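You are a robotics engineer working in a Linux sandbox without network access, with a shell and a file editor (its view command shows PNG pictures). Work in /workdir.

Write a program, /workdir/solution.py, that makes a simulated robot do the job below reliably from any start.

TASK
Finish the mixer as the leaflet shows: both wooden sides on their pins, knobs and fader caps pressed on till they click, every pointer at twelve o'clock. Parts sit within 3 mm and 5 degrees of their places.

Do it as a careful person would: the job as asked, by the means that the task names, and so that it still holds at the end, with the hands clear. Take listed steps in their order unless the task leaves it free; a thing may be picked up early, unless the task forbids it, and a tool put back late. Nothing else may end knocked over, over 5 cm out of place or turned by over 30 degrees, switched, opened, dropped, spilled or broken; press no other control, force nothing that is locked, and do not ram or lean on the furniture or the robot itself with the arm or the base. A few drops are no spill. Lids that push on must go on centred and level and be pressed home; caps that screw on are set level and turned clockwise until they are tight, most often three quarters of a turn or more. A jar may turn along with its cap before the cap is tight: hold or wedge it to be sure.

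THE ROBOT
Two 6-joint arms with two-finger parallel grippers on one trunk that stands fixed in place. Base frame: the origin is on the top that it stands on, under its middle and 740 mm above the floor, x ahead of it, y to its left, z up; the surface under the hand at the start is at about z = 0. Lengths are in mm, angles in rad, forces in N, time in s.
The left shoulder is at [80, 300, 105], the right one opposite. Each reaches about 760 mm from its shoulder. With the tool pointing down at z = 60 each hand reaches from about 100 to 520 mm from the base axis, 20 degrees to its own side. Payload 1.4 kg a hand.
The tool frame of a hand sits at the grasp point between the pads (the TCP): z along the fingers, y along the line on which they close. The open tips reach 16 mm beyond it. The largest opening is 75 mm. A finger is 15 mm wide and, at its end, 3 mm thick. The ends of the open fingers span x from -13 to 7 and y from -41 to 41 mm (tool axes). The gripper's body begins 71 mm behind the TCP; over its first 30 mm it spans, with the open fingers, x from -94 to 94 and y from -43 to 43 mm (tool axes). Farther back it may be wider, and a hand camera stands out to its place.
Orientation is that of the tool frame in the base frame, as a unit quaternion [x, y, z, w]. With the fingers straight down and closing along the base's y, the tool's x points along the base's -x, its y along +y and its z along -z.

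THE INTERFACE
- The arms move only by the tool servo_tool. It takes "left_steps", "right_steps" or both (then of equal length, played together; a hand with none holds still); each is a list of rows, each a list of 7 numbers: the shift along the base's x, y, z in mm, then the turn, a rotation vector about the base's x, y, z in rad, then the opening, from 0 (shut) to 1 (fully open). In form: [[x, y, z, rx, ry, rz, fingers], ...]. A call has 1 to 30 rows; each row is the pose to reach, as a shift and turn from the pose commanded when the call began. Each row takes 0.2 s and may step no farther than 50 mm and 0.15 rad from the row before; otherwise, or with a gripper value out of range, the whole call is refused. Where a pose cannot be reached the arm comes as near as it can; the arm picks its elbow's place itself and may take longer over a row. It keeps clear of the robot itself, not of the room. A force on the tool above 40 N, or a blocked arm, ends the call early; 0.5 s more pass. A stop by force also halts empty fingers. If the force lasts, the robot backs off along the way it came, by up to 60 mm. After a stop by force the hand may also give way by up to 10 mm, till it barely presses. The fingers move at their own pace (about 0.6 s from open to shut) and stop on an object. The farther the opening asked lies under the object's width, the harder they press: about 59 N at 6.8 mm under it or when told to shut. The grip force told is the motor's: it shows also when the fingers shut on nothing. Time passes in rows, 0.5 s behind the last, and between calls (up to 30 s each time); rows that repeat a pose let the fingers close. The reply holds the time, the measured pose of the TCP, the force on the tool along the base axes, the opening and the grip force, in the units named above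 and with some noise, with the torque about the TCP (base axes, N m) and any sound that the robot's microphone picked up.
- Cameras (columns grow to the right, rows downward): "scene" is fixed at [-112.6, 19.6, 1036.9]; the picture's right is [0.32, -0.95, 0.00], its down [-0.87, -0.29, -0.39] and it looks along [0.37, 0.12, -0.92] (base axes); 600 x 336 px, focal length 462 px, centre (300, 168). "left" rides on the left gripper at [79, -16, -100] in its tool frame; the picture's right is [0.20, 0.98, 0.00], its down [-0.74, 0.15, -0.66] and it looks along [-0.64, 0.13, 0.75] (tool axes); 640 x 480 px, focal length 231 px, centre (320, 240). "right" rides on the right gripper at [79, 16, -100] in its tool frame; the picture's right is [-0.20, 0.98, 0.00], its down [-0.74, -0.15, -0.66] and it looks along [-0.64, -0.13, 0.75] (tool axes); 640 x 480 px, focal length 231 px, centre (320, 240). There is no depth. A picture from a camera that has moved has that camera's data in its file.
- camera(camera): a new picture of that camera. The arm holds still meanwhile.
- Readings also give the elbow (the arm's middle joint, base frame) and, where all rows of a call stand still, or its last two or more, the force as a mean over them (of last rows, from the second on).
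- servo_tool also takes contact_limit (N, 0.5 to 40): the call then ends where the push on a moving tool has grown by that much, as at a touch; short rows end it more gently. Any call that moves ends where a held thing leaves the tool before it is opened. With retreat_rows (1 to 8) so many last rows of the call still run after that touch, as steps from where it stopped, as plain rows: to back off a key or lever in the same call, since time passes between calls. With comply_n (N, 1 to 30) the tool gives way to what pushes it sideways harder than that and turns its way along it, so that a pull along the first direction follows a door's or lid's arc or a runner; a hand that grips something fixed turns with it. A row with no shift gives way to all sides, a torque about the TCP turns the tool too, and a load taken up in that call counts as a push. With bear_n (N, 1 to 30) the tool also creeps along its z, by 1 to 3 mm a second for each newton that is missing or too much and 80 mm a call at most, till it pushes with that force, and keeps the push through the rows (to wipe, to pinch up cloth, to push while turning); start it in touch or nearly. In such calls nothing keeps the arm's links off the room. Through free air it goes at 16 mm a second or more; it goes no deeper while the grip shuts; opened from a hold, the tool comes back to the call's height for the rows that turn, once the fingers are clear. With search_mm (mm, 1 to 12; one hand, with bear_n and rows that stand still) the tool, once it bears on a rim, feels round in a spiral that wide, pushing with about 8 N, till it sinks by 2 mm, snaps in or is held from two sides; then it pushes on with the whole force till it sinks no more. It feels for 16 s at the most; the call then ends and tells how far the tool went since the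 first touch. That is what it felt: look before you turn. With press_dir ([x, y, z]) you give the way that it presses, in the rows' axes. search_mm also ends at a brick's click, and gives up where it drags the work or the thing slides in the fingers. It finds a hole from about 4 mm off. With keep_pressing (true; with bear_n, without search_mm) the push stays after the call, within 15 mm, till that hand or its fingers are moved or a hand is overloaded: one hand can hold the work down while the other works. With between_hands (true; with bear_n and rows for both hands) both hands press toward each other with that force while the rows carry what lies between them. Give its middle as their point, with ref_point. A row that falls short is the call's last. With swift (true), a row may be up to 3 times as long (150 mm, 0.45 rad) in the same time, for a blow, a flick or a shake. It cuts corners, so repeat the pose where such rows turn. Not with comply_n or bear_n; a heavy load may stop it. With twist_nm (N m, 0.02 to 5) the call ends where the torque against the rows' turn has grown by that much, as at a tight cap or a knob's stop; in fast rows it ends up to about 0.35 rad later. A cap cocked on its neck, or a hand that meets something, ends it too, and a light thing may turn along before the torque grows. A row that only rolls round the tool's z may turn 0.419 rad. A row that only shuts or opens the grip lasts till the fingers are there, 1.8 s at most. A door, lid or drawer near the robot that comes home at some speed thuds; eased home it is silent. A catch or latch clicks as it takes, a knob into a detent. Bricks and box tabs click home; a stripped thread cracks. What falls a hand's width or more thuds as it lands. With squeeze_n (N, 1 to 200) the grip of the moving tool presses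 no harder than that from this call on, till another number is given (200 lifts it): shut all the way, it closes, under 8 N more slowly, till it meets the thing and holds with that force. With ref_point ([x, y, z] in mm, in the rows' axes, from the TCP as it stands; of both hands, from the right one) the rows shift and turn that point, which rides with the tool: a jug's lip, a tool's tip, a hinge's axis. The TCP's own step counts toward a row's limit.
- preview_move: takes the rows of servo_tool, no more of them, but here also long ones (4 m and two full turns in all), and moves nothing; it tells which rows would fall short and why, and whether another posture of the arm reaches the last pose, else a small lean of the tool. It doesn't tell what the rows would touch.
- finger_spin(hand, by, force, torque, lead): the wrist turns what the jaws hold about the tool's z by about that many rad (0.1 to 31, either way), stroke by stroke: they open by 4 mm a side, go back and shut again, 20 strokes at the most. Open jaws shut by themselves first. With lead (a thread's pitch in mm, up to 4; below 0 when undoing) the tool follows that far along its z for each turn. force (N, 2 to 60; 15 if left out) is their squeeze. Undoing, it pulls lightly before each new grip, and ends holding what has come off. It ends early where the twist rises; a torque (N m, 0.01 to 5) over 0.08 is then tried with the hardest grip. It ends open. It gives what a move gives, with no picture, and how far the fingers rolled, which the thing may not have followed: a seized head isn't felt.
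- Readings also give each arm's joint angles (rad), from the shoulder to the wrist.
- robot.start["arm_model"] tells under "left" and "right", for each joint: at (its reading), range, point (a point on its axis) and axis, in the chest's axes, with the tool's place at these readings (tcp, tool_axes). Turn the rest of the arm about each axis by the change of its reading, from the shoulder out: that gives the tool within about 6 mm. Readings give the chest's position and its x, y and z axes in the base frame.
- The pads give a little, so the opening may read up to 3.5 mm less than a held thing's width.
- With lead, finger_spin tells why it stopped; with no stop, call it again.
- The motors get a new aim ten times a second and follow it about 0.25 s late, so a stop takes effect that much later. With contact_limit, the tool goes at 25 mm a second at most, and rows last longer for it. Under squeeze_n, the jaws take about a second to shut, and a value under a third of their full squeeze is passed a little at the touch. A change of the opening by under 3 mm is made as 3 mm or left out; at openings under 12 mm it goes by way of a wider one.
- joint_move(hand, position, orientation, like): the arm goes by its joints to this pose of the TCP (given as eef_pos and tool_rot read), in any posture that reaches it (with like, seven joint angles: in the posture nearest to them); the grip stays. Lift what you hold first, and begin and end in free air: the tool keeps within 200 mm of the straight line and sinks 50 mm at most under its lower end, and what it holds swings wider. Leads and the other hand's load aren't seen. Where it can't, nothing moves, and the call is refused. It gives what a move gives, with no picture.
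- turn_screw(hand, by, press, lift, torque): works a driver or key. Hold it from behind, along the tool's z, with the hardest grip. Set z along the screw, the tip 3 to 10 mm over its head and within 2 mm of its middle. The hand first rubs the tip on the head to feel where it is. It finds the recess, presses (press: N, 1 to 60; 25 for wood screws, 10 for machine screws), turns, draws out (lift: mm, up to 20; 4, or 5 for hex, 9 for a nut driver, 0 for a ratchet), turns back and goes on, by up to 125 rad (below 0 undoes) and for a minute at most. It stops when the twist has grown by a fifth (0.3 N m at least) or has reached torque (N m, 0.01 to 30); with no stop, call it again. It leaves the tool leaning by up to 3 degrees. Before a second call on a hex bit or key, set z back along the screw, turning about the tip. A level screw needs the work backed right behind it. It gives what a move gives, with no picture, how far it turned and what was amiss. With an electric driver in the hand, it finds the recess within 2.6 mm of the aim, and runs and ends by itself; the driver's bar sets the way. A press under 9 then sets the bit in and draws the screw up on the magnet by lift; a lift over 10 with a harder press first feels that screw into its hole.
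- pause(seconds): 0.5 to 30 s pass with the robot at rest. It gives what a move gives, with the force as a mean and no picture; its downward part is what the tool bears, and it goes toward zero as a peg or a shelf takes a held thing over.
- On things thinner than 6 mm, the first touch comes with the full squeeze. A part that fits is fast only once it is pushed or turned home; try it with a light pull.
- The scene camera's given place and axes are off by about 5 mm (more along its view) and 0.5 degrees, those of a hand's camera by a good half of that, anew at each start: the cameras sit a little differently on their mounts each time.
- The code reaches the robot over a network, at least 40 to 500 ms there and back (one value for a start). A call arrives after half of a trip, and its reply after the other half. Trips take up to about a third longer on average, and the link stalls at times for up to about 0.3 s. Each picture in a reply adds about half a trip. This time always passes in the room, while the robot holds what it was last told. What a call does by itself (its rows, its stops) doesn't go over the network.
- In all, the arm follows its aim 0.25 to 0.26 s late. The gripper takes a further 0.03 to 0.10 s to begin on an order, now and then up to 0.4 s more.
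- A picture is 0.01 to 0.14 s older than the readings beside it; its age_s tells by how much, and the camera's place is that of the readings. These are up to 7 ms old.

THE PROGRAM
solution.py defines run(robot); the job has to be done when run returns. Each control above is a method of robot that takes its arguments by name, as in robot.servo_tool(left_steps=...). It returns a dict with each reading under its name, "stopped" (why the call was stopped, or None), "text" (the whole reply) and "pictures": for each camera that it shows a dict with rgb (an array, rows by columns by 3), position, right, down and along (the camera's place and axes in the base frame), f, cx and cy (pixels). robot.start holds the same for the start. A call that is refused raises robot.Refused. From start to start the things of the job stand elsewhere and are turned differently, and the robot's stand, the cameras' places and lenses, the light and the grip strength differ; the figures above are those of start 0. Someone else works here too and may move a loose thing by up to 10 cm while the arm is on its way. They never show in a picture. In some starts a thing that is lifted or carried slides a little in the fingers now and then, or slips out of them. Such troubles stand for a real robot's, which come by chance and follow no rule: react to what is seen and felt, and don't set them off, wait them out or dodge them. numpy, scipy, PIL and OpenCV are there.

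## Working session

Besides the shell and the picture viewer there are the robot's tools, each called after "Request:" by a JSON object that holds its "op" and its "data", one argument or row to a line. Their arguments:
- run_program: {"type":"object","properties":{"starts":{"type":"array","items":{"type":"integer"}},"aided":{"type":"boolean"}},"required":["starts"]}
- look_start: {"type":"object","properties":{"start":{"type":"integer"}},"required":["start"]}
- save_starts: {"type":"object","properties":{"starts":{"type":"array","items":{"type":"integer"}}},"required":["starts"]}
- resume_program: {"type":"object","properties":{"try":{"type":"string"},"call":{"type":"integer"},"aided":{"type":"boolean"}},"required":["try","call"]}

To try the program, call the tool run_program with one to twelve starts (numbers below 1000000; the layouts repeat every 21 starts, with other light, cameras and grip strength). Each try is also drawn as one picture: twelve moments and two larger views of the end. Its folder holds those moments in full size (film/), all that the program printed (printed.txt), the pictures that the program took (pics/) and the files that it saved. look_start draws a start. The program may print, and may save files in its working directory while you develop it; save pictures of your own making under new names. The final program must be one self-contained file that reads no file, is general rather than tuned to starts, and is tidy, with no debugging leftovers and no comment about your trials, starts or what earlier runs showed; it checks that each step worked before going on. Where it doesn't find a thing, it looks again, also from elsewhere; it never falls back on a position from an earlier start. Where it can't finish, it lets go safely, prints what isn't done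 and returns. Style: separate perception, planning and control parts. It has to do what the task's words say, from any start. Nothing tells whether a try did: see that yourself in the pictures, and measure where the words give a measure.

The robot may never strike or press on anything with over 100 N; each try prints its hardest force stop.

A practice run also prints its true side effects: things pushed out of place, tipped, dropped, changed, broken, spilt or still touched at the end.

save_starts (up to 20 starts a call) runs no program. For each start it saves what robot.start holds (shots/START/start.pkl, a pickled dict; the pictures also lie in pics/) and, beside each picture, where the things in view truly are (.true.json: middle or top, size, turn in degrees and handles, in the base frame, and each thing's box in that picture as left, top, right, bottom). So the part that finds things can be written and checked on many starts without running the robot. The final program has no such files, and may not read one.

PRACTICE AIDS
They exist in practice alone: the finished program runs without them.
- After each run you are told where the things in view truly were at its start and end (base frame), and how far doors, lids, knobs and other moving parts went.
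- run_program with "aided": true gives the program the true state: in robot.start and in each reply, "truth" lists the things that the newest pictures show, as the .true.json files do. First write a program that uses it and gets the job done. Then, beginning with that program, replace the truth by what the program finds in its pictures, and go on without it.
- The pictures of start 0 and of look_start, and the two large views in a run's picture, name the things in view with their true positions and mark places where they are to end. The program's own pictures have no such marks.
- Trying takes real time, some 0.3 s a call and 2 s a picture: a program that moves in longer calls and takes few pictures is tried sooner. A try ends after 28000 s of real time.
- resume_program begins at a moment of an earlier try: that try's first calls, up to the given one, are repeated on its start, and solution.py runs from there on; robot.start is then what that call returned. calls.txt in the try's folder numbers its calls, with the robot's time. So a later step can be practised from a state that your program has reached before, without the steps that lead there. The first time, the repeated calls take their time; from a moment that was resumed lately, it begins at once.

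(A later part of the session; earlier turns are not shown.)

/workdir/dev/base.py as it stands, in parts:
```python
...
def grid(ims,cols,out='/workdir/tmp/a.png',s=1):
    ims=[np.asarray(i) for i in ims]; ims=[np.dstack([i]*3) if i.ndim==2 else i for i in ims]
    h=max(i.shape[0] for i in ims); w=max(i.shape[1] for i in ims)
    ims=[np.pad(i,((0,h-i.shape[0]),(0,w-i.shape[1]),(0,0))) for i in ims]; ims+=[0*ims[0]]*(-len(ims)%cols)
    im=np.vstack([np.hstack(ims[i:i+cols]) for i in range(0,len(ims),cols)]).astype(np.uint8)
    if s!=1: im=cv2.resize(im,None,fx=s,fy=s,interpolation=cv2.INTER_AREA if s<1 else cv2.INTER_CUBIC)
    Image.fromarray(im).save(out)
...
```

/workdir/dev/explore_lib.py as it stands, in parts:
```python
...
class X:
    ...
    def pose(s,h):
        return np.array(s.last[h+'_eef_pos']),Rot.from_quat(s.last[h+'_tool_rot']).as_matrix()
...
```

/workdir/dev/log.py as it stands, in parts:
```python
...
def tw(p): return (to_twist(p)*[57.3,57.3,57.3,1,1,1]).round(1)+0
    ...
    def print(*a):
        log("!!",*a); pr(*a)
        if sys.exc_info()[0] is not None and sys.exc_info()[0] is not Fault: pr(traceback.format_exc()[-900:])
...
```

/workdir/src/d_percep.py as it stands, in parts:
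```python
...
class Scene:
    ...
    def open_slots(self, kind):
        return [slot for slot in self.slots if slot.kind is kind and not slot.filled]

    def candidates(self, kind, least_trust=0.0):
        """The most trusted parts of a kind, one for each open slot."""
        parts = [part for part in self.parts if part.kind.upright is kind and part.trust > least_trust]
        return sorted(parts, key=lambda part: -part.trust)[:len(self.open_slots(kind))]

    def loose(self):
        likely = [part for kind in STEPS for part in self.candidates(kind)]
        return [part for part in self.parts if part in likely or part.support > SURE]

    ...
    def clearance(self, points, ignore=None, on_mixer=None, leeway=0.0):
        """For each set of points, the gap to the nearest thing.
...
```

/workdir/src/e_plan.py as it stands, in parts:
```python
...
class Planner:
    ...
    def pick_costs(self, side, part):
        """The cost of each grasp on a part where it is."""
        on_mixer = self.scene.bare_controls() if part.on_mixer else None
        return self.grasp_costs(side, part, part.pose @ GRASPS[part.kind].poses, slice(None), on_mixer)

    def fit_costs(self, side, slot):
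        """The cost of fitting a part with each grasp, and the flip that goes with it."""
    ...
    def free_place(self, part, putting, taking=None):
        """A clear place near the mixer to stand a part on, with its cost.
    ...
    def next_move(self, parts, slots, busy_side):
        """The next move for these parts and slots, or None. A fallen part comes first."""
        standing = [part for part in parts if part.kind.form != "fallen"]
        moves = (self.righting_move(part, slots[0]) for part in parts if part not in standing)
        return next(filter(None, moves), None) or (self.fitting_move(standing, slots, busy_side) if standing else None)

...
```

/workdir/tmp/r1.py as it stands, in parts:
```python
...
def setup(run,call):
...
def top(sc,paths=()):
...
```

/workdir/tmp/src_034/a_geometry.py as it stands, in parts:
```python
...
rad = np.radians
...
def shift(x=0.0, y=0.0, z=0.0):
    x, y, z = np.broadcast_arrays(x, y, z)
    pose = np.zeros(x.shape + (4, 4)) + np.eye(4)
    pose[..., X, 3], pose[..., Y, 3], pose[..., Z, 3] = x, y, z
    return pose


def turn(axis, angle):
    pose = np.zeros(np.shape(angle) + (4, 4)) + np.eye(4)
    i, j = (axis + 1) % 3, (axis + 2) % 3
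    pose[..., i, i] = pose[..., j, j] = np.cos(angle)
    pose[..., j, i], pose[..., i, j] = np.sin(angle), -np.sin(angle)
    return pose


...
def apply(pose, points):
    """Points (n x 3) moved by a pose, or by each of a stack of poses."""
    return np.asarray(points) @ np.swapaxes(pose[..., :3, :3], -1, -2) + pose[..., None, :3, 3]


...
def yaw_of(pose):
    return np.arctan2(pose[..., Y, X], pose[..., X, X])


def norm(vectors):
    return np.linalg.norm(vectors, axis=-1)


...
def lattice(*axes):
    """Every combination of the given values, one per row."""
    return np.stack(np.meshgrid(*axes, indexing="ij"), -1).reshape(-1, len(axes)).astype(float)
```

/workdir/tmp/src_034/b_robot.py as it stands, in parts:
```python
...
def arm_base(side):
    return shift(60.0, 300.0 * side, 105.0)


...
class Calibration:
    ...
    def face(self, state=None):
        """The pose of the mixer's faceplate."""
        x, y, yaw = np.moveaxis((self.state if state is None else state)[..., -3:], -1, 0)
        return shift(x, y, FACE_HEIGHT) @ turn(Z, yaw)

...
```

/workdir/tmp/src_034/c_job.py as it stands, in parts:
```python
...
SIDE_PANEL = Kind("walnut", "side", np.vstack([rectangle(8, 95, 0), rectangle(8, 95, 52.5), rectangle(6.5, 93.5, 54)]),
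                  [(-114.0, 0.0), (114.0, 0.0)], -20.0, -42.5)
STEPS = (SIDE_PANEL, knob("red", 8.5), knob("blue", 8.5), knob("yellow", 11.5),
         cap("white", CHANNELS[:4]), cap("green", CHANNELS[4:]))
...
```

```bash
cd /workdir && python3 dev/brief.py '034_start89' | cut -c1-260 | awk '!s[substr($0,5)]++' | head -120
```

```text
== 034_start89
178 sides [1, -1] parts [2, 4, 4, 1, 4, 1] 48
178 walnut R [261 -160] p0 34 0.4 114 h0.7 e-5.8 P14x d-0.4,1.2,-0.1 top0.1 chk0.61 -0.2° 0.0 0.7 | !! walnut side: none can be reached
203 looking around for walnut side | view -1 [0.26, 0.41, 1.22, 1.43, -0.0, 0.87] | view -1 [0.79, 0.41, 1.22, 1.43, -0.0, 1.75] | view -1 [1.31, 0.51, 1.12, 1.03, 0.0, -0.0] | !! walnut side: none can be reached
212 looking around for walnut side | view 1 [0.26, 0.49, 1.1, 1.29, -0.0, -0.0] | view 1 [-1.31, 0.49, 1.1, 1.29, -0.0, -0.0] | view 1 [0.0, 0.41, 1.22, 1.43, 0.0, 1.75] | view 1 [-1.31, -0.22, 1.85, 1.38, -0.0, 0.87] | view 1 [0.26, 0.51, 1.12, 1.03, 0.0, 0.0
252 looking around for walnut side | view 1 [-1.31, 0.49, 1.1, 1.29, -0.0, -0.0] | view 1 [0.79, 0.51, 1.12, 1.03, 0.0, 0.87] | view 1 [-1.05, -0.22, 1.85, 1.38, 0.0, 1.75] | view 1 [0.52, 0.41, 1.22, 1.43, -0.0, 1.75] | view 1 [1.57, -0.22, 1.85, 1.38, 0.0, 1
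289 looking around for walnut side | view -1 [1.05, -0.22, 1.85, 1.38, -0.0, 0.87] | view -1 [-1.57, -0.22, 1.85, 1.38, -0.0, 1.75] | view -1 [1.31, 0.51, 1.12, 1.03, 0.0, -0.0] | view 1 [1.57, -0.22, 1.85, 1.38, 0.0, -1.75] | view 1 [0.79, 0.49, 1.1, 1.29, 0.
326 looking around for walnut side | view 1 [-1.05, 0.51, 1.12, 1.03, 0.0, -0.87] | view -1 [-0.52, 0.49, 1.1, 1.29, 0.0, -1.75] | view -1 [-0.52, 0.49, 1.1, 1.29, 0.0, -1.75] | view -1 [1.31, 0.13, 1.52, 1.41, -0.0, -1.75] | view -1 [-1.05, -0.22, 1.85, 1.38,
355 looking around for walnut side | !! walnut side: none can be reached
376 red R [304 -243] p0 35 0.0 38 h-0.2 e-3.7 P14 d0.5,-0.4,0.2 chk0.82 -1.2° 0.1 -0.1 | !! red knob: none can be reached | !! red knob: none can be reached
396 looking around for red knob | view -1 [1.31, 0.13, 1.52, 1.41, -0.0, -1.75] | view -1 [1.05, 0.49, 1.1, 1.29, -0.0, -1.75] | view -1 [1.31, 0.51, 1.12, 1.03, 0.0, -1.75] | text [1.28, 0.49, 1.11, 1.06, -0.0, -1.74] 0.0 right hand out of reach, approached a
402 looking around for red knob | view -1 [1.31, 0.41, 1.22, 1.43, -0.0, -1.75] | view -1 [1.31, 0.13, 1.52, 1.41, -0.0, -1.75] | view -1 [1.31, 0.49, 1.1, 1.29, 0.0, 1.75] | view -1 [1.05, 0.49, 1.1, 1.29, -0.0, -1.75] | view -1 [1.31, 0.51, 1.12, 1.03, 0.0, 
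413 looking around for red knob | view -1 [1.31, 0.49, 1.1, 1.29, 0.0, -1.75] | view -1 [1.05, 0.49, 1.1, 1.29, -0.0, -1.75] | view -1 [1.31, 0.13, 1.52, 1.41, -0.0, -1.75] | view 1 [-0.52, -0.22, 1.85, 1.38, -0.0, -0.87] | view 1 [0.52, -0.22, 1.85, 1.38, 0.0
443 looking around for red knob | view 1 [-1.31, -0.22, 1.85, 1.38, -0.0, 0.0] | view 1 [-0.79, -0.22, 1.85, 1.38, 0.0, -0.87] | view 1 [-1.05, -0.22, 1.85, 1.38, 0.0, 0.87] | view 1 [0.52, -0.22, 1.85, 1.38, 0.0, -0.87] | view 1 [-1.05, -0.22, 1.85, 1.38, 0.0
478 looking around for red knob | view -1 [1.31, 0.49, 1.1, 1.29, 0.0, -1.75] | view -1 [1.31, 0.13, 1.52, 1.41, -0.0, -1.75] | view -1 [-0.52, 0.41, 1.22, 1.43, 0.0, -1.75] | view -1 [1.05, 0.49, 1.1, 1.29, -0.0, -1.75] | view 1 [0.26, -0.22, 1.85, 1.38, -0.0
516 looking around for red knob | view 1 [-1.31, -0.22, 1.85, 1.38, -0.0, 0.87] | view 1 [-0.52, -0.22, 1.85, 1.38, -0.0, -0.87] | view 1 [-1.05, -0.22, 1.85, 1.38, 0.0, 1.75] | view 1 [-1.31, 0.13, 1.52, 1.41, 0.0, 1.75] | !! red knob: none can be reached
526 looking around for red knob | !! red knob: none can be reached
611 yellow R [386 -182] p0 41 0.1 80 h-0.1 hold[1.0][0.0, 0.1, -0.6, -2.2, 0.3, 0.0] e-4.8 P14 d0.4,-0.6,-0.1 chk0.88 0.6° 0.3 -0.3
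736 looking around for walnut side | view 1 [-0.52, 0.49, 1.1, 1.29, 0.0, -0.0] | view 1 [-0.26, 0.49, 1.1, 1.29, 0.0, -0.87] | view -1 [-1.05, 0.41, 1.22, 1.43, -0.0, -0.0] | view -1 [0.79, -0.22, 1.85, 1.38, -0.0, 0.87] | view -1 [-0.52, 0.49, 1.1, 1.29, 0.0
770 looking around for walnut side | view 1 [1.57, -0.22, 1.85, 1.38, 0.0, -1.75] | view 1 [0.52, 0.49, 1.1, 1.29, -0.0, -1.75] | view 1 [-1.31, 0.13, 1.52, 1.41, 0.0, 1.75] | view 1 [1.05, -0.22, 1.85, 1.38, -0.0, -1.75] | view 1 [-1.31, 0.13, 1.52, 1.41, 0.0
807 looking around for walnut side | view 1 [-1.31, 0.13, 1.52, 1.41, 0.0, 1.75] | view -1 [-0.52, 0.41, 1.22, 1.43, 0.0, 0.87] | view -1 [0.52, 0.51, 1.12, 1.03, 0.0, 0.87] | view -1 [0.79, -0.22, 1.85, 1.38, -0.0, 0.87] | view -1 [-0.52, 0.49, 1.1, 1.29, 0.0
845 looking around for walnut side | view 1 [1.57, -0.22, 1.85, 1.38, 0.0, -1.75] | view 1 [1.57, -0.22, 1.85, 1.38, 0.0, -1.75] | view 1 [1.57, -0.22, 1.85, 1.38, 0.0, -1.75] | view 1 [1.57, -0.22, 1.85, 1.38, 0.0, -1.75] | view 1 [1.57, -0.22, 1.85, 1.38, 0.
875 looking around for walnut side
875 walnut
879 refused L [149 290] p-12 34 20.8 -114 RELAY h-0.4 | put down [220. 140.] -1.1
890 walnut R [220 141] p12 27 6.2 -114 h-4.1 hold[0.7][-0.1, 0.2, -0.3, 0.0, -2.0, 0.0] lined[-0.2, 0.7, 0.2, 4.4, 0.5, 2.8] e-9.1 P14x d0.3,-1.5,-0.2 top0.1 chk0.31 -0.7° -0.5 0.0
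918 looking around for red knob | view -1 [1.31, 0.51, 1.12, 1.03, 0.0, -1.75] | text [1.29, 0.49, 1.13, 1.04, 0.01, -1.67] 0.0 right hand out of reach, approached as far as the arm can: row 9 (row 9: the arm would meet the other arm; short by 10.0 mm and 0.05
920 looking around for red knob | view -1 [1.31, 0.51, 1.12, 1.03, 0.0, -1.75] | text [1.29, 0.49, 1.12, 1.05, 0.01, -1.67] 0.0 right hand out of reach, approached as far as the arm can: row 1 (row 1: the arm would meet the other arm; short by 12.0 mm and 0.05
921 looking around for red knob | view -1 [1.31, 0.51, 1.12, 1.03, 0.0, -1.75] | text [1.29, 0.49, 1.12, 1.05, 0.01, -1.67] 0.0 right hand out of reach, approached as far as the arm can: row 1 (row 1: the arm would meet the other arm; short by 13.0 mm and 0.05
927 looking around for red knob | view -1 [1.31, 0.51, 1.12, 1.03, 0.0, -1.75] | text [1.29, 0.49, 1.12, 1.04, 0.01, -1.67] 0.0 right hand out of reach, approached as far as the arm can: row 1 (row 1: the arm would meet the other arm; short by 12.0 mm and 0.05
929 looking around for red knob | view -1 [1.31, 0.51, 1.12, 1.03, 0.0, -1.75] | text [1.29, 0.49, 1.12, 1.05, 0.01, -1.67] 0.0 right hand out of reach, approached as far as the arm can: row 1 (row 1: the arm would meet the other arm; short by 11.0 mm and 0.05
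930 looking around for red knob | view -1 [1.31, 0.51, 1.12, 1.03, 0.0, -1.75] | text [1.29, 0.49, 1.12, 1.05, 0.01, -1.67] 0.0 right hand out of reach, approached as far as the arm can: row 1 (row 1: the arm would meet the other arm; short by 10.0 mm and 0.05
934 looking around for red knob | view -1 [1.31, 0.51, 1.12, 1.03, 0.0, -1.75] | text [1.29, 0.49, 1.12, 1.04, 0.01, -1.67] 0.0 right hand out of reach, approached as far as the arm can: row 1 (row 1: the arm would meet the other arm; short by 11.0 mm and 0.05
936 looking around for red knob | view -1 [1.31, 0.51, 1.12, 1.03, 0.0, -1.75] | text [1.29, 0.49, 1.12, 1.04, 0.01, -1.67] 0.0 right hand out of reach, approached as far as the arm can: row 1 (row 1: the arm would meet the other arm; short by 10.0 mm and 0.05
940 looking around for red knob | view -1 [1.31, 0.51, 1.12, 1.03, 0.0, -1.75] | text [1.29, 0.49, 1.13, 1.04, 0.01, -1.67] 0.0 right hand out of reach, approached as far as the arm can: row 1 (row 1: the arm would meet the other arm; short by 11.0 mm and 0.05
941 looking around for red knob | view -1 [1.31, 0.51, 1.12, 1.03, 0.0, -1.75] | text [1.29, 0.49, 1.13, 1.04, 0.01, -1.67] 0.0 right hand out of reach, approached as far as the arm can: row 1 (row 1: the arm would meet the other arm; short by 10.0 mm and 0.05
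942 looking around for red knob | view -1 [1.31, 0.51, 1.12, 1.03, 0.0, -1.75] | text [1.29, 0.49, 1.13, 1.04, 0.01, -1.67] 0.0 right hand out of reach, approached as far as the arm can: row 1 (row 1: the arm would meet the other arm; short by 12.0 mm and 0.05
944 looking around for red knob | view -1 [1.31, 0.51, 1.12, 1.03, 0.0, -1.75] | text [1.29, 0.49, 1.12, 1.04, 0.0, -1.67] 0.0 right hand out of reach, approached as far as the arm can: row 1 (row 1: the arm would meet the other arm; short by 12.0 mm and 0.052
945 looking around for red knob | view -1 [1.31, 0.51, 1.12, 1.03, 0.0, -1.75] | text [1.29, 0.49, 1.12, 1.04, 0.0, -1.67] 0.0 right hand out of reach, approached as far as the arm can: row 1 (row 1: the arm would meet the other arm; short by 11.0 mm and 0.052
949 end 2553.3 NoneType: None | 
```

View /workdir/runs/034_start89/film.png

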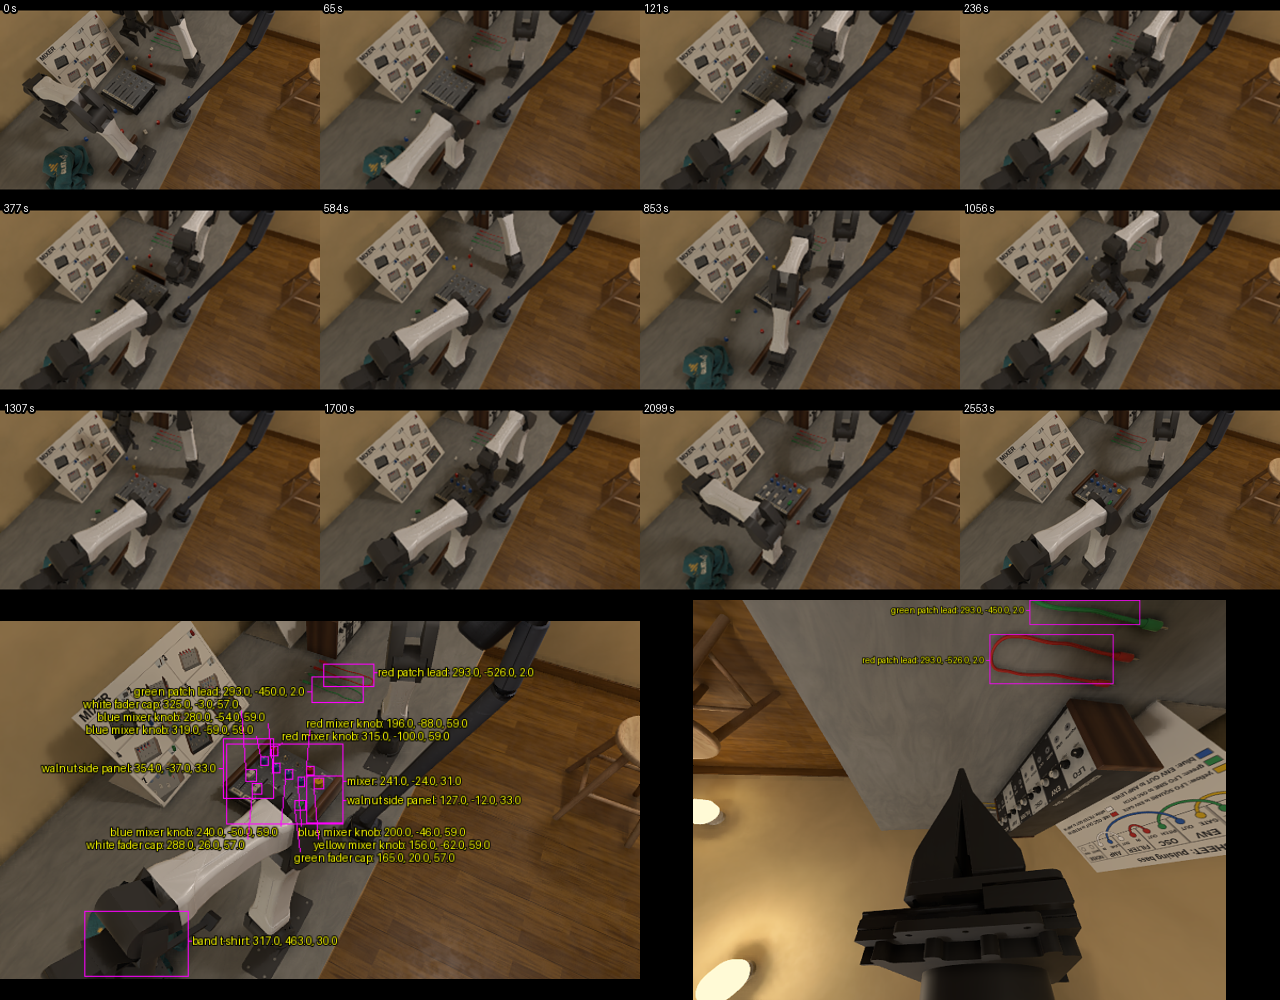

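```bash
cd /workdir && cat tmp/r1.py | head -60; cat dev/base.py; grep -n "mixer\|sides\|calibrated\|levers" runs/034_start89/log.txt | head -20; python3 dev/brief.py '034_start94' | cut -c1-700 | grep -n '!!'
```

```text
exec(open('/workdir/dev/base.py').read())
def setup(run,call):
    R=Rec(run); call=max(k for k in R.rec if k<=call); v,sc=R.get(call)
    solid=np.unpackbits(R.d['clutter']).reshape(sc.CELLS)>0
    if solid.any(): sc.clutter=(ndimage.distance_transform_edt(~solid)-ndimage.distance_transform_edt(solid))*sc.CELL
    else:
        V=[R.get(c)[0] for c in list(R.rec)[:32]]
        for w in V: w.locate(sc.calibration)
        sw=[V[0:7],V[7:13],V[16:23],V[23:29]]; late=sc.parts,[s.filled for s in sc.slots]; sc.parts=R.get(min(c for c in R.rec if R.rec[c]["parts"]))[1].parts; [setattr(s,"filled",False) for s in sc.slots]; sc.map_clutter(sw,V); sc.parts=late[0]; [setattr(s,"filled",f) for s,f in zip(sc.slots,late[1])]
    sc.unseen[:]=0
    pl=Planner(sc); pl.sides=R.d['sides']; return R,v,sc,pl
def top(sc,paths=()):
    h=(sc.clutter<0).sum(2)*8; im=cv2.applyColorMap(np.clip(h*255/280,0,255).astype(np.uint8).T[::-1],cv2.COLORMAP_TURBO)[...,::-1]; im=cv2.resize(im,None,fx=5,fy=5,interpolation=cv2.INTER_NEAREST)
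    px=lambda p:(((np.array(p)[...,:2]-sc.CORNER[:2])/8*5)*[1,-1]+[0,1200]).astype(np.int32)
    cv2.polylines(im,[px(apply(sc.calibration.face(),rectangle(*PLATE_HALF,0)))],True,(255,255,255))
    for p in sc.loose(): cv2.polylines(im,[px(apply(p.pose,rectangle(*p.kind.half[:2],0)))],True,(255,255,0))
    for s in (1,-1): cv2.circle(im,tuple(map(int,px([60,300*s]))),30,(255,255,255))
    for P in paths: cv2.polylines(im,[px(P)],False,(255,0,255))
    return im[150:1050]
import glob
for _f in sorted(glob.glob('/workdir/src/[a-f]*_*.py')): exec(compile(open(_f).read(),_f,'exec'))
import pickle,time,sys
log=lambda *a:None
tw=lambda p:(to_twist(p)*[57.3,57.3,57.3,1,1,1]).round(1)+0
np.set_printoptions(precision=2,suppress=True,linewidth=170)
from PIL import Image
def load(run):
    views,truth,st,cov=pickle.load(open(f'/workdir/runs/{run}/survey.pkl','rb')); cal=Calibration(); cal.state,cal.covariance=st,cov
    out=[]
    for tag,p,side,q,op in views:
        v=View(p,side,q,op,cal); v.tag=tag; out.append(v)
    return out,truth,cal
def grid(ims,cols,out='/workdir/tmp/a.png',s=1):
    ims=[np.asarray(i) for i in ims]; ims=[np.dstack([i]*3) if i.ndim==2 else i for i in ims]
    h=max(i.shape[0] for i in ims); w=max(i.shape[1] for i in ims)
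    ims=[np.pad(i,((0,h-i.shape[0]),(0,w-i.shape[1]),(0,0))) for i in ims]; ims+=[0*ims[0]]*(-len(ims)%cols)
    im=np.vstack([np.hstack(ims[i:i+cols]) for i in range(0,len(ims),cols)]).astype(np.uint8)
    if s!=1: im=cv2.resize(im,None,fx=s,fy=s,interpolation=cv2.INTER_AREA if s<1 else cv2.INTER_CUBIC)
    Image.fromarray(im).save(out)
class Rec:
    def __init__(s,run):
        s.run=run; d=pickle.load(open(f'/workdir/runs/{run}/rec.pkl','rb')); s.d=d; s.rec={r['call']:r for r in d['rec']}; s.tints=d['tints']
        for r,f in zip(d['rec'],sorted(glob.glob(f'/workdir/runs/{run}/pics/*.png'),key=lambda f:int(f.split('/')[-1].split('_')[0]))[3:]): r['file']=f
    def get(s,call):
        r=s.rec[call]; cal=Calibration(); cal.state=r['state']; cal.covariance=s.d['cov'].copy()
        rgb=np.array(Image.open(r['file']).convert('RGB'))
        v=View(dict(rgb=rgb,f=r['f'],cx=r['centre'][0],cy=r['centre'][1]),r['side'],r['q'],r['opening'],cal); v.call=call
        sc=Scene(cal); sc.tints=s.tints; KK=list(GRASPS) if r.get('shapes') else STEPS; sc.missing=None if r.get('missing') is None else STEPS[r['missing']]; sc.parts=[Part(KK[k],p,su,do) for k,p,su,do in r['parts']]
        for sl,(f,y) in zip(sc.slots,r['filled']): sl.filled,sl.y=f,y
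        v.hold=None if r['hold'] is None else (KK[r['hold'][0]],r['hold'][1])
        return v,sc
def draw(v,items=(),box=None,s=1,text=None):
    im=cv2.resize(v.rgb,None,fx=s,fy=s,interpolation=cv2.INTER_CUBIC)
    for k,p,c in items:
        cv2.polylines(im,[np.int32((v.silhouette(apply(p,k.corners))*s-.5)*8)],True,c,1,cv2.LINE_AA,3)
        if k.marked: cv2.polylines(im,[np.int32((v.project(apply(p,marking(k)[0][[0,-1]]))*s-.5)*8)],False,c,1,cv2.LINE_AA,3)
    if box is not None:
        x,y,r=[int(b*s) for b in box]; im=np.pad(im,((r,r),(r,r),(0,0)))[max(y,0):max(y,0)+2*r,max(x,0):max(x,0)+2*r].copy()
    cv2.putText(im,str(text or v.call),(3,14),0,.5,(255,255,0)); return im
1:072 mixer [311.   -5.5] 174.5288716932214
2:078   mixer moved [-0.4 -0.8 -1.3 34.7 14.6 -2.2] 132
3:080   mixer moved [-0.4  0.  -0.2 39.3 -0.3 -2.9] 398
4:088 calibrated 1 [141, 72, 69, 112, 43, 123, 57]
5:106 calibrated -1 [127, 96, 85, 122, 85, 79, 82]
8:178 levers [np.float64(-29.9), np.float64(-55.1), np.float64(-40.0), np.float64(-61.6), np.float64(-36.0)]
9:178 sides [1, -1] parts [2, 4, 4, 1, 4, 1] 48
371:633 levers [np.float64(-30.1), np.float64(-55.1), np.float64(-39.8), np.float64(-62.0), np.float64(-36.0)]
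390:655 levers [np.float64(-30.1), np.float64(-55.1), np.float64(-39.8), np.float64(-62.0), np.float64(-36.2)]
409:676 levers [np.float64(-30.1), np.float64(-55.1), np.float64(-39.8), np.float64(-62.0), np.float64(-36.2)]
428:697 levers [np.float64(-30.1), np.float64(-55.1), np.float64(-39.8), np.float64(-62.0), np.float64(-36.2)]
448:717 levers [np.float64(-30.1), np.float64(-55.1), np.float64(-39.8), np.float64(-62.0), np.float64(-36.2)]
12:418 white | text [1.43, 0.74, 0.74, 1.25, -0.16, -0.38] 32.3 right hand out of reach, approached as far as the arm can: row 9 (row 9: the arm would meet the other arm; short by 20.0 mm and 0.035 rad) | right joints allow a turn about the tool | !! white cap: the arm fell short
16:428 white R [151 235] p-36 42 21.7 38 RELAY h0.8 <heard None stopped stopped in row 12 (right hand): the held thing left the tool; the commanded pose is now the measured one> | text [0.21, 0.35, 2.03, 1.29, 0.37, -0.6] 0.0 right joints allow a turn about the tool's z of: [1.396, -2.793] | stopped in row 12 (right hand): the held thing left the tool; the commanded pose is now the measured one | !! white cap: stopped in row 12 (right hand): the held thing left the tool; the commanded pose is now the measured one | lost it [225. -182. 46.]
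17:443 white | identify [0, np.float64(0.85), np.float64(0.98)] R [260 -169] p-24 32 3.6 38 RELAY FALLEN1 TIP h-0.0 | text [1.42, -0.09, 2.38, 0.29, -0.57, -0.75] 13.2 right hand out of reach, approached as far as the arm can: row 4 (row 4: the arm would meet the robot's body; short by 4.0 mm and 0.017 rad) | right joints allow a turn about the t | !! white cap: the arm fell short | put down [180. -40.] 6.4
```

```bash
cd /workdir && cat > tmp/q1.py <<'EOF'
exec(open('/workdir/tmp/r1.py').read())
R,v,sc,pl=setup('034_start89',204)
print(v.call, tw(sc.calibration.face()))
for p in sc.parts:
    if p.support>0.6: print(p.kind.name,p.pose[:3,3].round(),round(np.degrees(yaw_of(p.pose))),round(p.support,1),round(p.doubt), 'LOOSE' if p in sc.loose() else '')
for kind in STEPS[:2]:
    for p in sc.candidates(kind):
        print(kind.name,p.pose[:2,3].round(),[np.sort(pl.pick_costs(s,p))[:4].round(1) for s in (1,-1)])
    for sl in sc.open_slots(kind):
        print(' slot',sl.x,[np.sort(pl.fit_costs(s,sl)[0])[:4].round(1) for s in (1,-1)])
    m=pl.next_move(sc.candidates(kind),sc.open_slots(kind),1); print(m and (m.side,m.cost,m.place))
grid([top(sc)],1)
EOF
python3 tmp/q1.py
```

```text
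202 [  0.    0.  173.  240.7 -27.1  48. ]
yellow knob [ 386. -182.    0.] -4 4 283 LOOSE
white cap [ 413. -247.    0.] -173 4 371 LOOSE
green cap [394. 158.   0.] -53 4 309 LOOSE
white cap [ 369. -363.    0.] 178 4 299 LOOSE
red knob [ 304. -242.    0.] 179 4 363 LOOSE
red knob [ 348. -304.    0.] -100 4 357 LOOSE
white cap [384. 205.   0.] -65 4 381 LOOSE
blue knob [ 463. -226.    0.] -82 4 367 LOOSE
blue knob [  12. -127.    0.] 57 3.1 302 LOOSE
blue knob [316. 115.   0.] -76 4 223 LOOSE
white cap [121. 147.   0.] -123 4 256 LOOSE
red knob [224. 195.   0.] 41 4 279 LOOSE
red knob [91. 75.  0.] -41 4 330 LOOSE
blue knob [353. 305.   0.] 131 4 347 LOOSE
walnut side [147. 289.   0.] 176 2.3 363 LOOSE
white cap [383. 429.   0.] -92 0.7 418 
white cap [338.  70.   0.] -95 1.2 324 LOOSE
white cap [448.  59.   0.] -101 0.7 406 
walnut side [147. 289.] [array([1.5, 1.5, 2.4, 2.4]), array([4.6, 5. , 6.1, 6.6])]
 slot -114.0 [array([3.4, 3.4, 3.4, 3.4]), array([1.2, 1.2, 1.2, 1.2])]
None
red knob [ 304. -242.] [array([2. , 3.9, 4. , 4.9]), array([0., 0., 0., 0.])]
red knob [ 348. -304.] [array([inf, inf, inf, inf]), array([0., 0., 0., 0.])]
red knob [224. 195.] [array([0., 0., 0., 0.]), array([1. , 1. , 1.2, 1.5])]
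red knob [91. 75.] [array([1.5, 2.3, 3.4, 3.5]), array([ 8. ,  8.7,  9.2, 12.6])]
 slot -82.0 [array([0., 0., 0., 0.]), array([0., 0., 0., 0.])]
 slot -42.0 [array([0., 0., 0., 0.]), array([0., 0., 0., 0.])]
 slot -2.0 [array([0., 0., 0., 0.]), array([0., 0., 0., 0.])]
 slot 38.0 [array([0., 0., 0., 0.]), array([0., 0., 0., 0.])]
(1, np.float64(0.0036906929283814856), None)
```

```bash
cd /workdir && cat > tmp/q2.py <<'EOF'
exec(open('/workdir/tmp/r1.py').read())
R,v,sc,pl=setup('034_start89',204)
p=sc.candidates(SIDE_PANEL)[0]; sl=sc.open_slots(SIDE_PANEL)[0]
for s in (1,-1):
    a=pl.pick_costs(s,p); 
    print(s,np.isfinite(a).sum(),[np.isfinite(pl.fit_costs(t,sl)[0]).sum() for t in (1,-1)], np.min(a+pl.fit_costs(s,sl)[0]))
face=sc.calibration.face()
spots = sc.SPOTS[(abs(sc.SPOTS[:, X] - 270) < 180)]
spots = spots[sc.clearance(spots[:, None], ignore=p) > 38]; print(len(spots))
for side in (1,-1): spots = spots[norm(spots - arm_base(side)[:3, 3]) < 490]
print(len(spots)); 
spots = spots[np.argsort(norm(spots - face[:3, 3]))[:75:3]];print(spots[:,:2].tolist())
poses = (shift(*spots.T)[:, None] @ turn(Z, rad(np.arange(0, 360, 30)))).reshape(-1, 4, 4)
body = lattice([-1, 1], np.linspace(-1, 1, 11), [0.3, 2]) * p.kind.half
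print(np.sort(sc.clearance(apply(poses, body), ignore=p))[-10:])
for g,t in itertools.product((1,-1),(1,-1)):
    print(g,t,pl.free_place(p,(g,pl.pick_costs(g,p)),(t,pl.fit_costs(t,sl)[0]))[0])
R,v,sc,pl=setup('034_start89',396)
print(v.call)
for p in sc.parts:
    if p.support>0.6: print(p.kind.name,p.pose[:3,3].round(),round(np.degrees(yaw_of(p.pose))),round(p.support,1),round(p.doubt), 'LOOSE' if p in sc.loose() else '')
for kind in STEPS[1:2]:
    for p in sc.candidates(kind):
        print(kind.name,p.pose[:2,3].round(),[np.sort(pl.pick_costs(s,p))[:4].round(1) for s in (1,-1)])
    for sl in sc.open_slots(kind):
        print(' slot',sl.x,[np.sort(pl.fit_costs(s,sl)[0])[:4].round(1) for s in (1,-1)])
    m=pl.next_move(sc.candidates(kind),sc.open_slots(kind),1); print(m and (m.side,m.cost,m.place))
grid([top(sc)],1)
EOF
python3 tmp/q2.py; sed -n '/^3[5-9][0-9] /p' runs/034_start89/log.txt | cut -c1-200 | grep -v "recognise\|view" | head -70
```

```text
1 121 [np.int64(8), np.int64(12)] inf
-1 14 [np.int64(8), np.int64(12)] inf
632
15
[[180.0, -160.0], [220.0, 120.0], [180.0, 120.0], [220.0, 140.0], [120.0, -160.0]]
[ 9.01  9.01  9.92  9.92 14.11 14.11 19.79 19.79 24.7  24.7 ]
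1 1 8.976394381878569
1 -1 inf
-1 1 inf
-1 -1 12.234256975739102
395
yellow knob [ 387. -181.    0.] -6 4 200 LOOSE
white cap [ 413. -246.    0.] -173 4 173 LOOSE
green cap [394. 157.   0.] 122 4 320 LOOSE
white cap [ 369. -363.    0.] 177 4 177 LOOSE
white cap [383. 205.   0.] -67 4 256 LOOSE
blue knob [ 465. -224.    0.] -100 4 313 LOOSE
blue knob [  12. -125.    0.] 57 4 294 LOOSE
blue knob [316. 115.   0.] -76 4 223 LOOSE
white cap [121. 147.   0.] -125 4 223 LOOSE
red knob [224. 194.   0.] 39 4 298 LOOSE
red knob [90. 75.  0.] -50 4 263 LOOSE
blue knob [352. 306.   0.] 128 4 317 LOOSE
walnut side [ 479. -648.    0.] -105 0.7 645 
walnut side [146. 297.   0.] 178 4 314 LOOSE
white cap [338.  70.   0.] -95 1.2 324 LOOSE
white cap [ 501. -239.    0.] -150 1.6 348 LOOSE
green cap [ 668. -712.    0.] -162 0.8 552 
blue knob [ 638. -684.    0.] -93 0.8 558 
white cap [13. 45.  0.] -107 0.7 422 
red knob [224. 194.] [array([0., 0., 0., 0.]), array([1. , 1. , 1.5, 1.5])]
red knob [90. 75.] [array([1.3, 1.5, 1.6, 1.6]), array([ 8.8,  9.5,  9.7, 11.5])]
 slot -42.0 [array([0., 0., 0., 0.]), array([0., 0., 0., 0.])]
 slot -2.0 [array([0., 0., 0., 0.]), array([0., 0., 0., 0.])]
(1, np.float64(0.002879895174072067), None)
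355 !! walnut side: none can be reached
355 looking around for walnut side
355 !! walnut side: none can be reached
355 looking around for walnut side
355 !! walnut side: none can be reached
355 looking around for walnut side
355 !! walnut side: none can be reached
355 looking around for walnut side
355 !! walnut side: none can be reached
355 looking around for walnut side
355 !! walnut side: none can be reached
355 looking around for walnut side
355 !! walnut side: none can be reached
355 looking around for walnut side
355 !! walnut side: none can be reached
355 looking around for walnut side
355 !! walnut side: none can be reached
355 looking around for walnut side
355 !! walnut side: none can be reached
355 looking around for walnut side
355 !! walnut side: none can be reached
355 looking around for walnut side
355 !! walnut side: none can be reached
355 looking around for walnut side
355 !! walnut side: none can be reached
355 looking around for walnut side
355 !! walnut side: none can be reached
355 red knob R at [ 349. -302.] pitch 0 open 35 cost 0.5 slot -82  955.5
360   -> R at [ 348. -302.] pitch 0 open 35 cost 0.0 slot -82 
362   close 1 [0.  0.  0.7 0.  0.5 0. ]
363   down [-0.1 -0.2 -0.1 -1.4 -0.3  0.1] h -0.1
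364   grip 15.9
366   hold [1.0] [ 0.   0.   0.4  0.4 -0.9  0. ]
369   face 75 [ 0.1  0.1  0.  -0.1 -0.8 -0.1]
369   hold [1.0] [0.  0.  0.  0.  0.  0.1]
369   lined up [ 0.4  0.  -0.3  0.7 -0.4  0.6]
370   engage [0. 0.] -6.4 [0. 0.] [ 0.  -1.6]
371   heard snap stopped None
371   press 14 True [ 0.1 -0.2  0.1 -0.7  0.6  1.2] [1.4, 2.6, 13.1]
372   eased [-0.1  0.1  0.2 -0.4  1.3 -0.1]
375   face 74 [ 0.   0.  -0.2 -0.7  0.3  0.3]
375   check 0.97 [ 0.   0.   0.  -0.2  0.   0. ]
376 red knob R at [ 304. -243.] pitch 0 open 35 cost 0.0 slot 38  1003.0
379   -> R at [ 304. -243.] pitch 0 open 35 cost 0.0 slot 38 
382   close 1 [ 0.   0.   0.3  0.  -0.4  0. ]
383   down [ 0.3  0.   0.  -0.4 -0.7  0.2] h -0.2
384   grip 15.9
386   hold [1.0] [ 0.   0.  -0.9 -0.7  0.9  0. ]
389   face 111 [ 0.   0.1  0.  -0.2  0.3  0. ]
389   hold [1.0] [ 0.   0.  -0.5  0.   0.   0.1]
389   lined up [-0.1  0.1  0.1 -0.5  0.4 -0.3]
390   engage [0. 0.] -3.7 [0. 0.] [-0.6  0.7]
391   heard snap stopped None
391   press 14 True [-0.5 -0.3  0.  -0.9  0.4  1.1] [-0.1, 0.3, 13.5]
392   eased [-0.2 -0.2  0.1  0.5 -0.4  0.2]
395   face 112 [ 0.   0.1  0.   0.4 -0.2 -0.1]
395   check 0.82 [ 0.   0.  -1.2  0.1 -0.1  0. ]
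396 !! red knob: none can be reached
396 !! red knob: none can be reached
396 looking around for red knob
```

View /workdir/tmp/a.png

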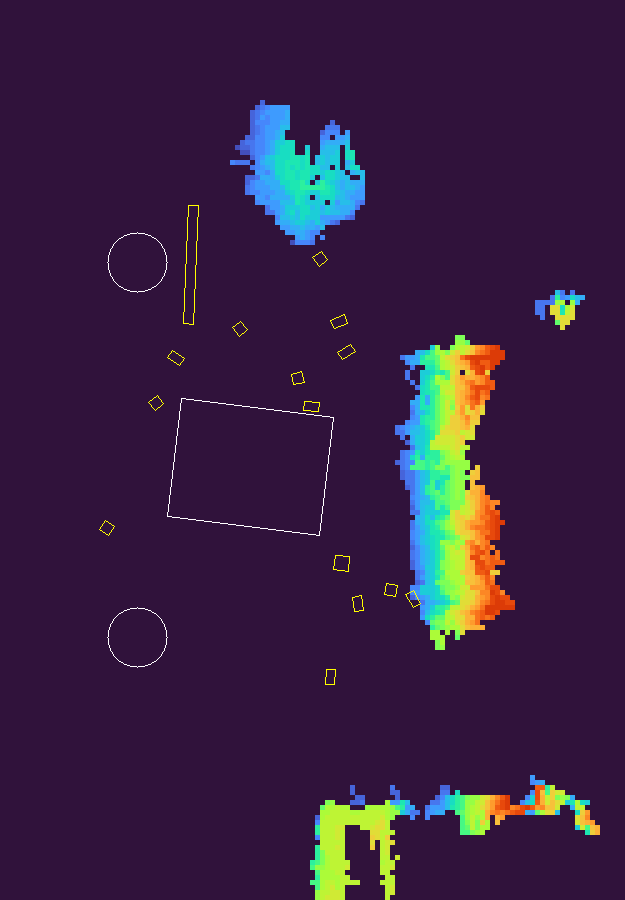

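```bash
cd /workdir && cat > tmp/q3.py <<'EOF'
exec(open('/workdir/tmp/r1.py').read())
R,v,sc,pl=setup('034_start89',397)
print(sorted(R.rec)[-200:][:0], v.call)
for c in (395,398,400):
  R,v,sc,pl=setup('034_start89',c); print('---',v.call,tw(sc.calibration.face()))
  for p in sc.parts:
    if p.support>0.6 and (p.kind is SIDE_PANEL or p.kind.colour=='red'): print(p.kind.name,p.pose[:3,3].round(),round(np.degrees(yaw_of(p.pose))),round(p.support,1),round(p.doubt), 'LOOSE' if p in sc.loose() else '')
  for kind in STEPS[1:2]:
    for p in sc.candidates(kind):
        print(kind.name,p.pose[:2,3].round(),[np.sort(pl.pick_costs(s,p))[:4].round(1) for s in (1,-1)])
    for sl in sc.open_slots(kind):
        print(' slot',sl.x,[np.sort(pl.fit_costs(s,sl)[0])[:4].round(1) for s in (1,-1)])
    for b in (1,-1):
        m=pl.next_move(sc.candidates(kind),sc.open_slots(kind),b); print(m and (m.side,m.cost,m.place))
EOF
python3 tmp/q3.py; grep -n "red knob" runs/034_start89/log.txt | cut -c1-120 | uniq -c -f1| head -30
```

```text
[] 395
--- 395 [  0.    0.  172.9 240.9 -27.   48. ]
red knob [224. 194.   0.] 39 4 298 LOOSE
red knob [90. 75.  0.] -50 4 263 LOOSE
walnut side [ 479. -648.    0.] -105 0.7 645 
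walnut side [146. 297.   0.] 178 4 314 LOOSE
red knob [224. 194.] [array([0., 0., 0., 0.]), array([1. , 1. , 1.5, 1.5])]
red knob [90. 75.] [array([1.3, 1.5, 1.6, 1.6]), array([ 8.8,  9.5,  9.7, 11.5])]
 slot -42.0 [array([0., 0., 0., 0.]), array([0., 0., 0., 0.])]
 slot -2.0 [array([0., 0., 0., 0.]), array([0., 0., 0., 0.])]
(1, np.float64(0.002879895174072067), None)
(1, np.float64(0.5028798951740721), None)
--- 395 [  0.    0.  172.9 240.9 -27.   48. ]
red knob [224. 194.   0.] 39 4 298 LOOSE
red knob [90. 75.  0.] -50 4 263 LOOSE
walnut side [ 479. -648.    0.] -105 0.7 645 
walnut side [146. 297.   0.] 178 4 314 LOOSE
red knob [224. 194.] [array([0., 0., 0., 0.]), array([1. , 1. , 1.5, 1.5])]
red knob [90. 75.] [array([1.3, 1.5, 1.6, 1.6]), array([ 8.8,  9.5,  9.7, 11.5])]
 slot -42.0 [array([0., 0., 0., 0.]), array([0., 0., 0., 0.])]
 slot -2.0 [array([0., 0., 0., 0.]), array([0., 0., 0., 0.])]
(1, np.float64(0.002879895174072067), None)
(1, np.float64(0.5028798951740721), None)
--- 399 [  0.    0.  172.9 240.8 -27.   48. ]
red knob [224. 194.   0.] 39 4 298 LOOSE
red knob [90. 75.  0.] -50 4 263 LOOSE
walnut side [ 479. -648.    0.] -105 0.7 645 
walnut side [146. 297.   0.] 178 4 314 LOOSE
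red knob [224. 194.] [array([0., 0., 0., 0.]), array([1. , 1. , 1.5, 1.5])]
red knob [90. 75.] [array([1.3, 1.5, 1.6, 1.6]), array([ 8.9,  9.6,  9.7, 11.6])]
 slot -42.0 [array([0., 0., 0., 0.]), array([0., 0., 0., 0.])]
 slot -2.0 [array([0., 0., 0., 0.]), array([0., 0., 0., 0.])]
(1, np.float64(0.0024172668299887847), None)
(1, np.float64(0.5024172668299888), None)
      1 135:355 red knob R at [ 349. -302.] pitch 0 open 35 cost 0.5 slot -82  955.5
      1 152:376 red knob R at [ 304. -243.] pitch 0 open 35 cost 0.0 slot 38  1003.0
      2 169:396 !! red knob: none can be reached
      1 171:396 looking around for red knob
      1 176:402 !! red knob: the arm fell short
      1 177:402 looking around for red knob
      1 185:413 !! red knob: the arm fell short
      1 186:413 looking around for red knob
      1 199:443 !! red knob: none can be reached
      1 200:443 looking around for red knob
      1 215:478 !! red knob: none can be reached
      1 216:478 looking around for red knob
      1 236:516 !! red knob: none can be reached
      1 237:516 looking around for red knob
      1 242:526 !! red knob: none can be reached
      1 243:526 looking around for red knob
      1 244:526 !! red knob: none can be reached
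      1 245:526 looking around for red knob
      1 246:526 !! red knob: none can be reached
      1 247:526 looking around for red knob
      1 248:526 !! red knob: none can be reached
      1 249:526 looking around for red knob
      1 250:526 !! red knob: none can be reached
      1 251:526 looking around for red knob
      1 252:526 !! red knob: none can be reached
      1 253:526 looking around for red knob
      1 254:526 !! red knob: none can be reached
      1 255:526 looking around for red knob
      1 256:526 !! red knob: none can be reached
      1 257:526 looking around for red knob
```

```bash
cd /workdir && cat > tmp/q4.py <<'EOF'
exec(open('/workdir/tmp/r1.py').read())
R,v,sc,pl=setup('034_start89',399)
print(len(sc.parts))
S=[p for p in sc.parts if p.kind is SIDE_PANEL]
for g in S:
    for p in S: p.misses=9
    g.misses=0
    m=pl.next_move(sc.candidates(STEPS[1]),sc.open_slots(STEPS[1]),-1)
    print(g.pose[:3,3].round(),round(np.degrees(yaw_of(g.pose))),round(g.support,2), m and (m.side,m.cost))
EOF
python3 tmp/q4.py
```

```text
45
[ 479. -648.    0.] -105 0.65 (1, np.float64(0.5024172668299888))
[146. 297.   0.] 178 4 (1, np.float64(0.5024172668299888))
[262. -94.   0.] -63 0.07 None
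```

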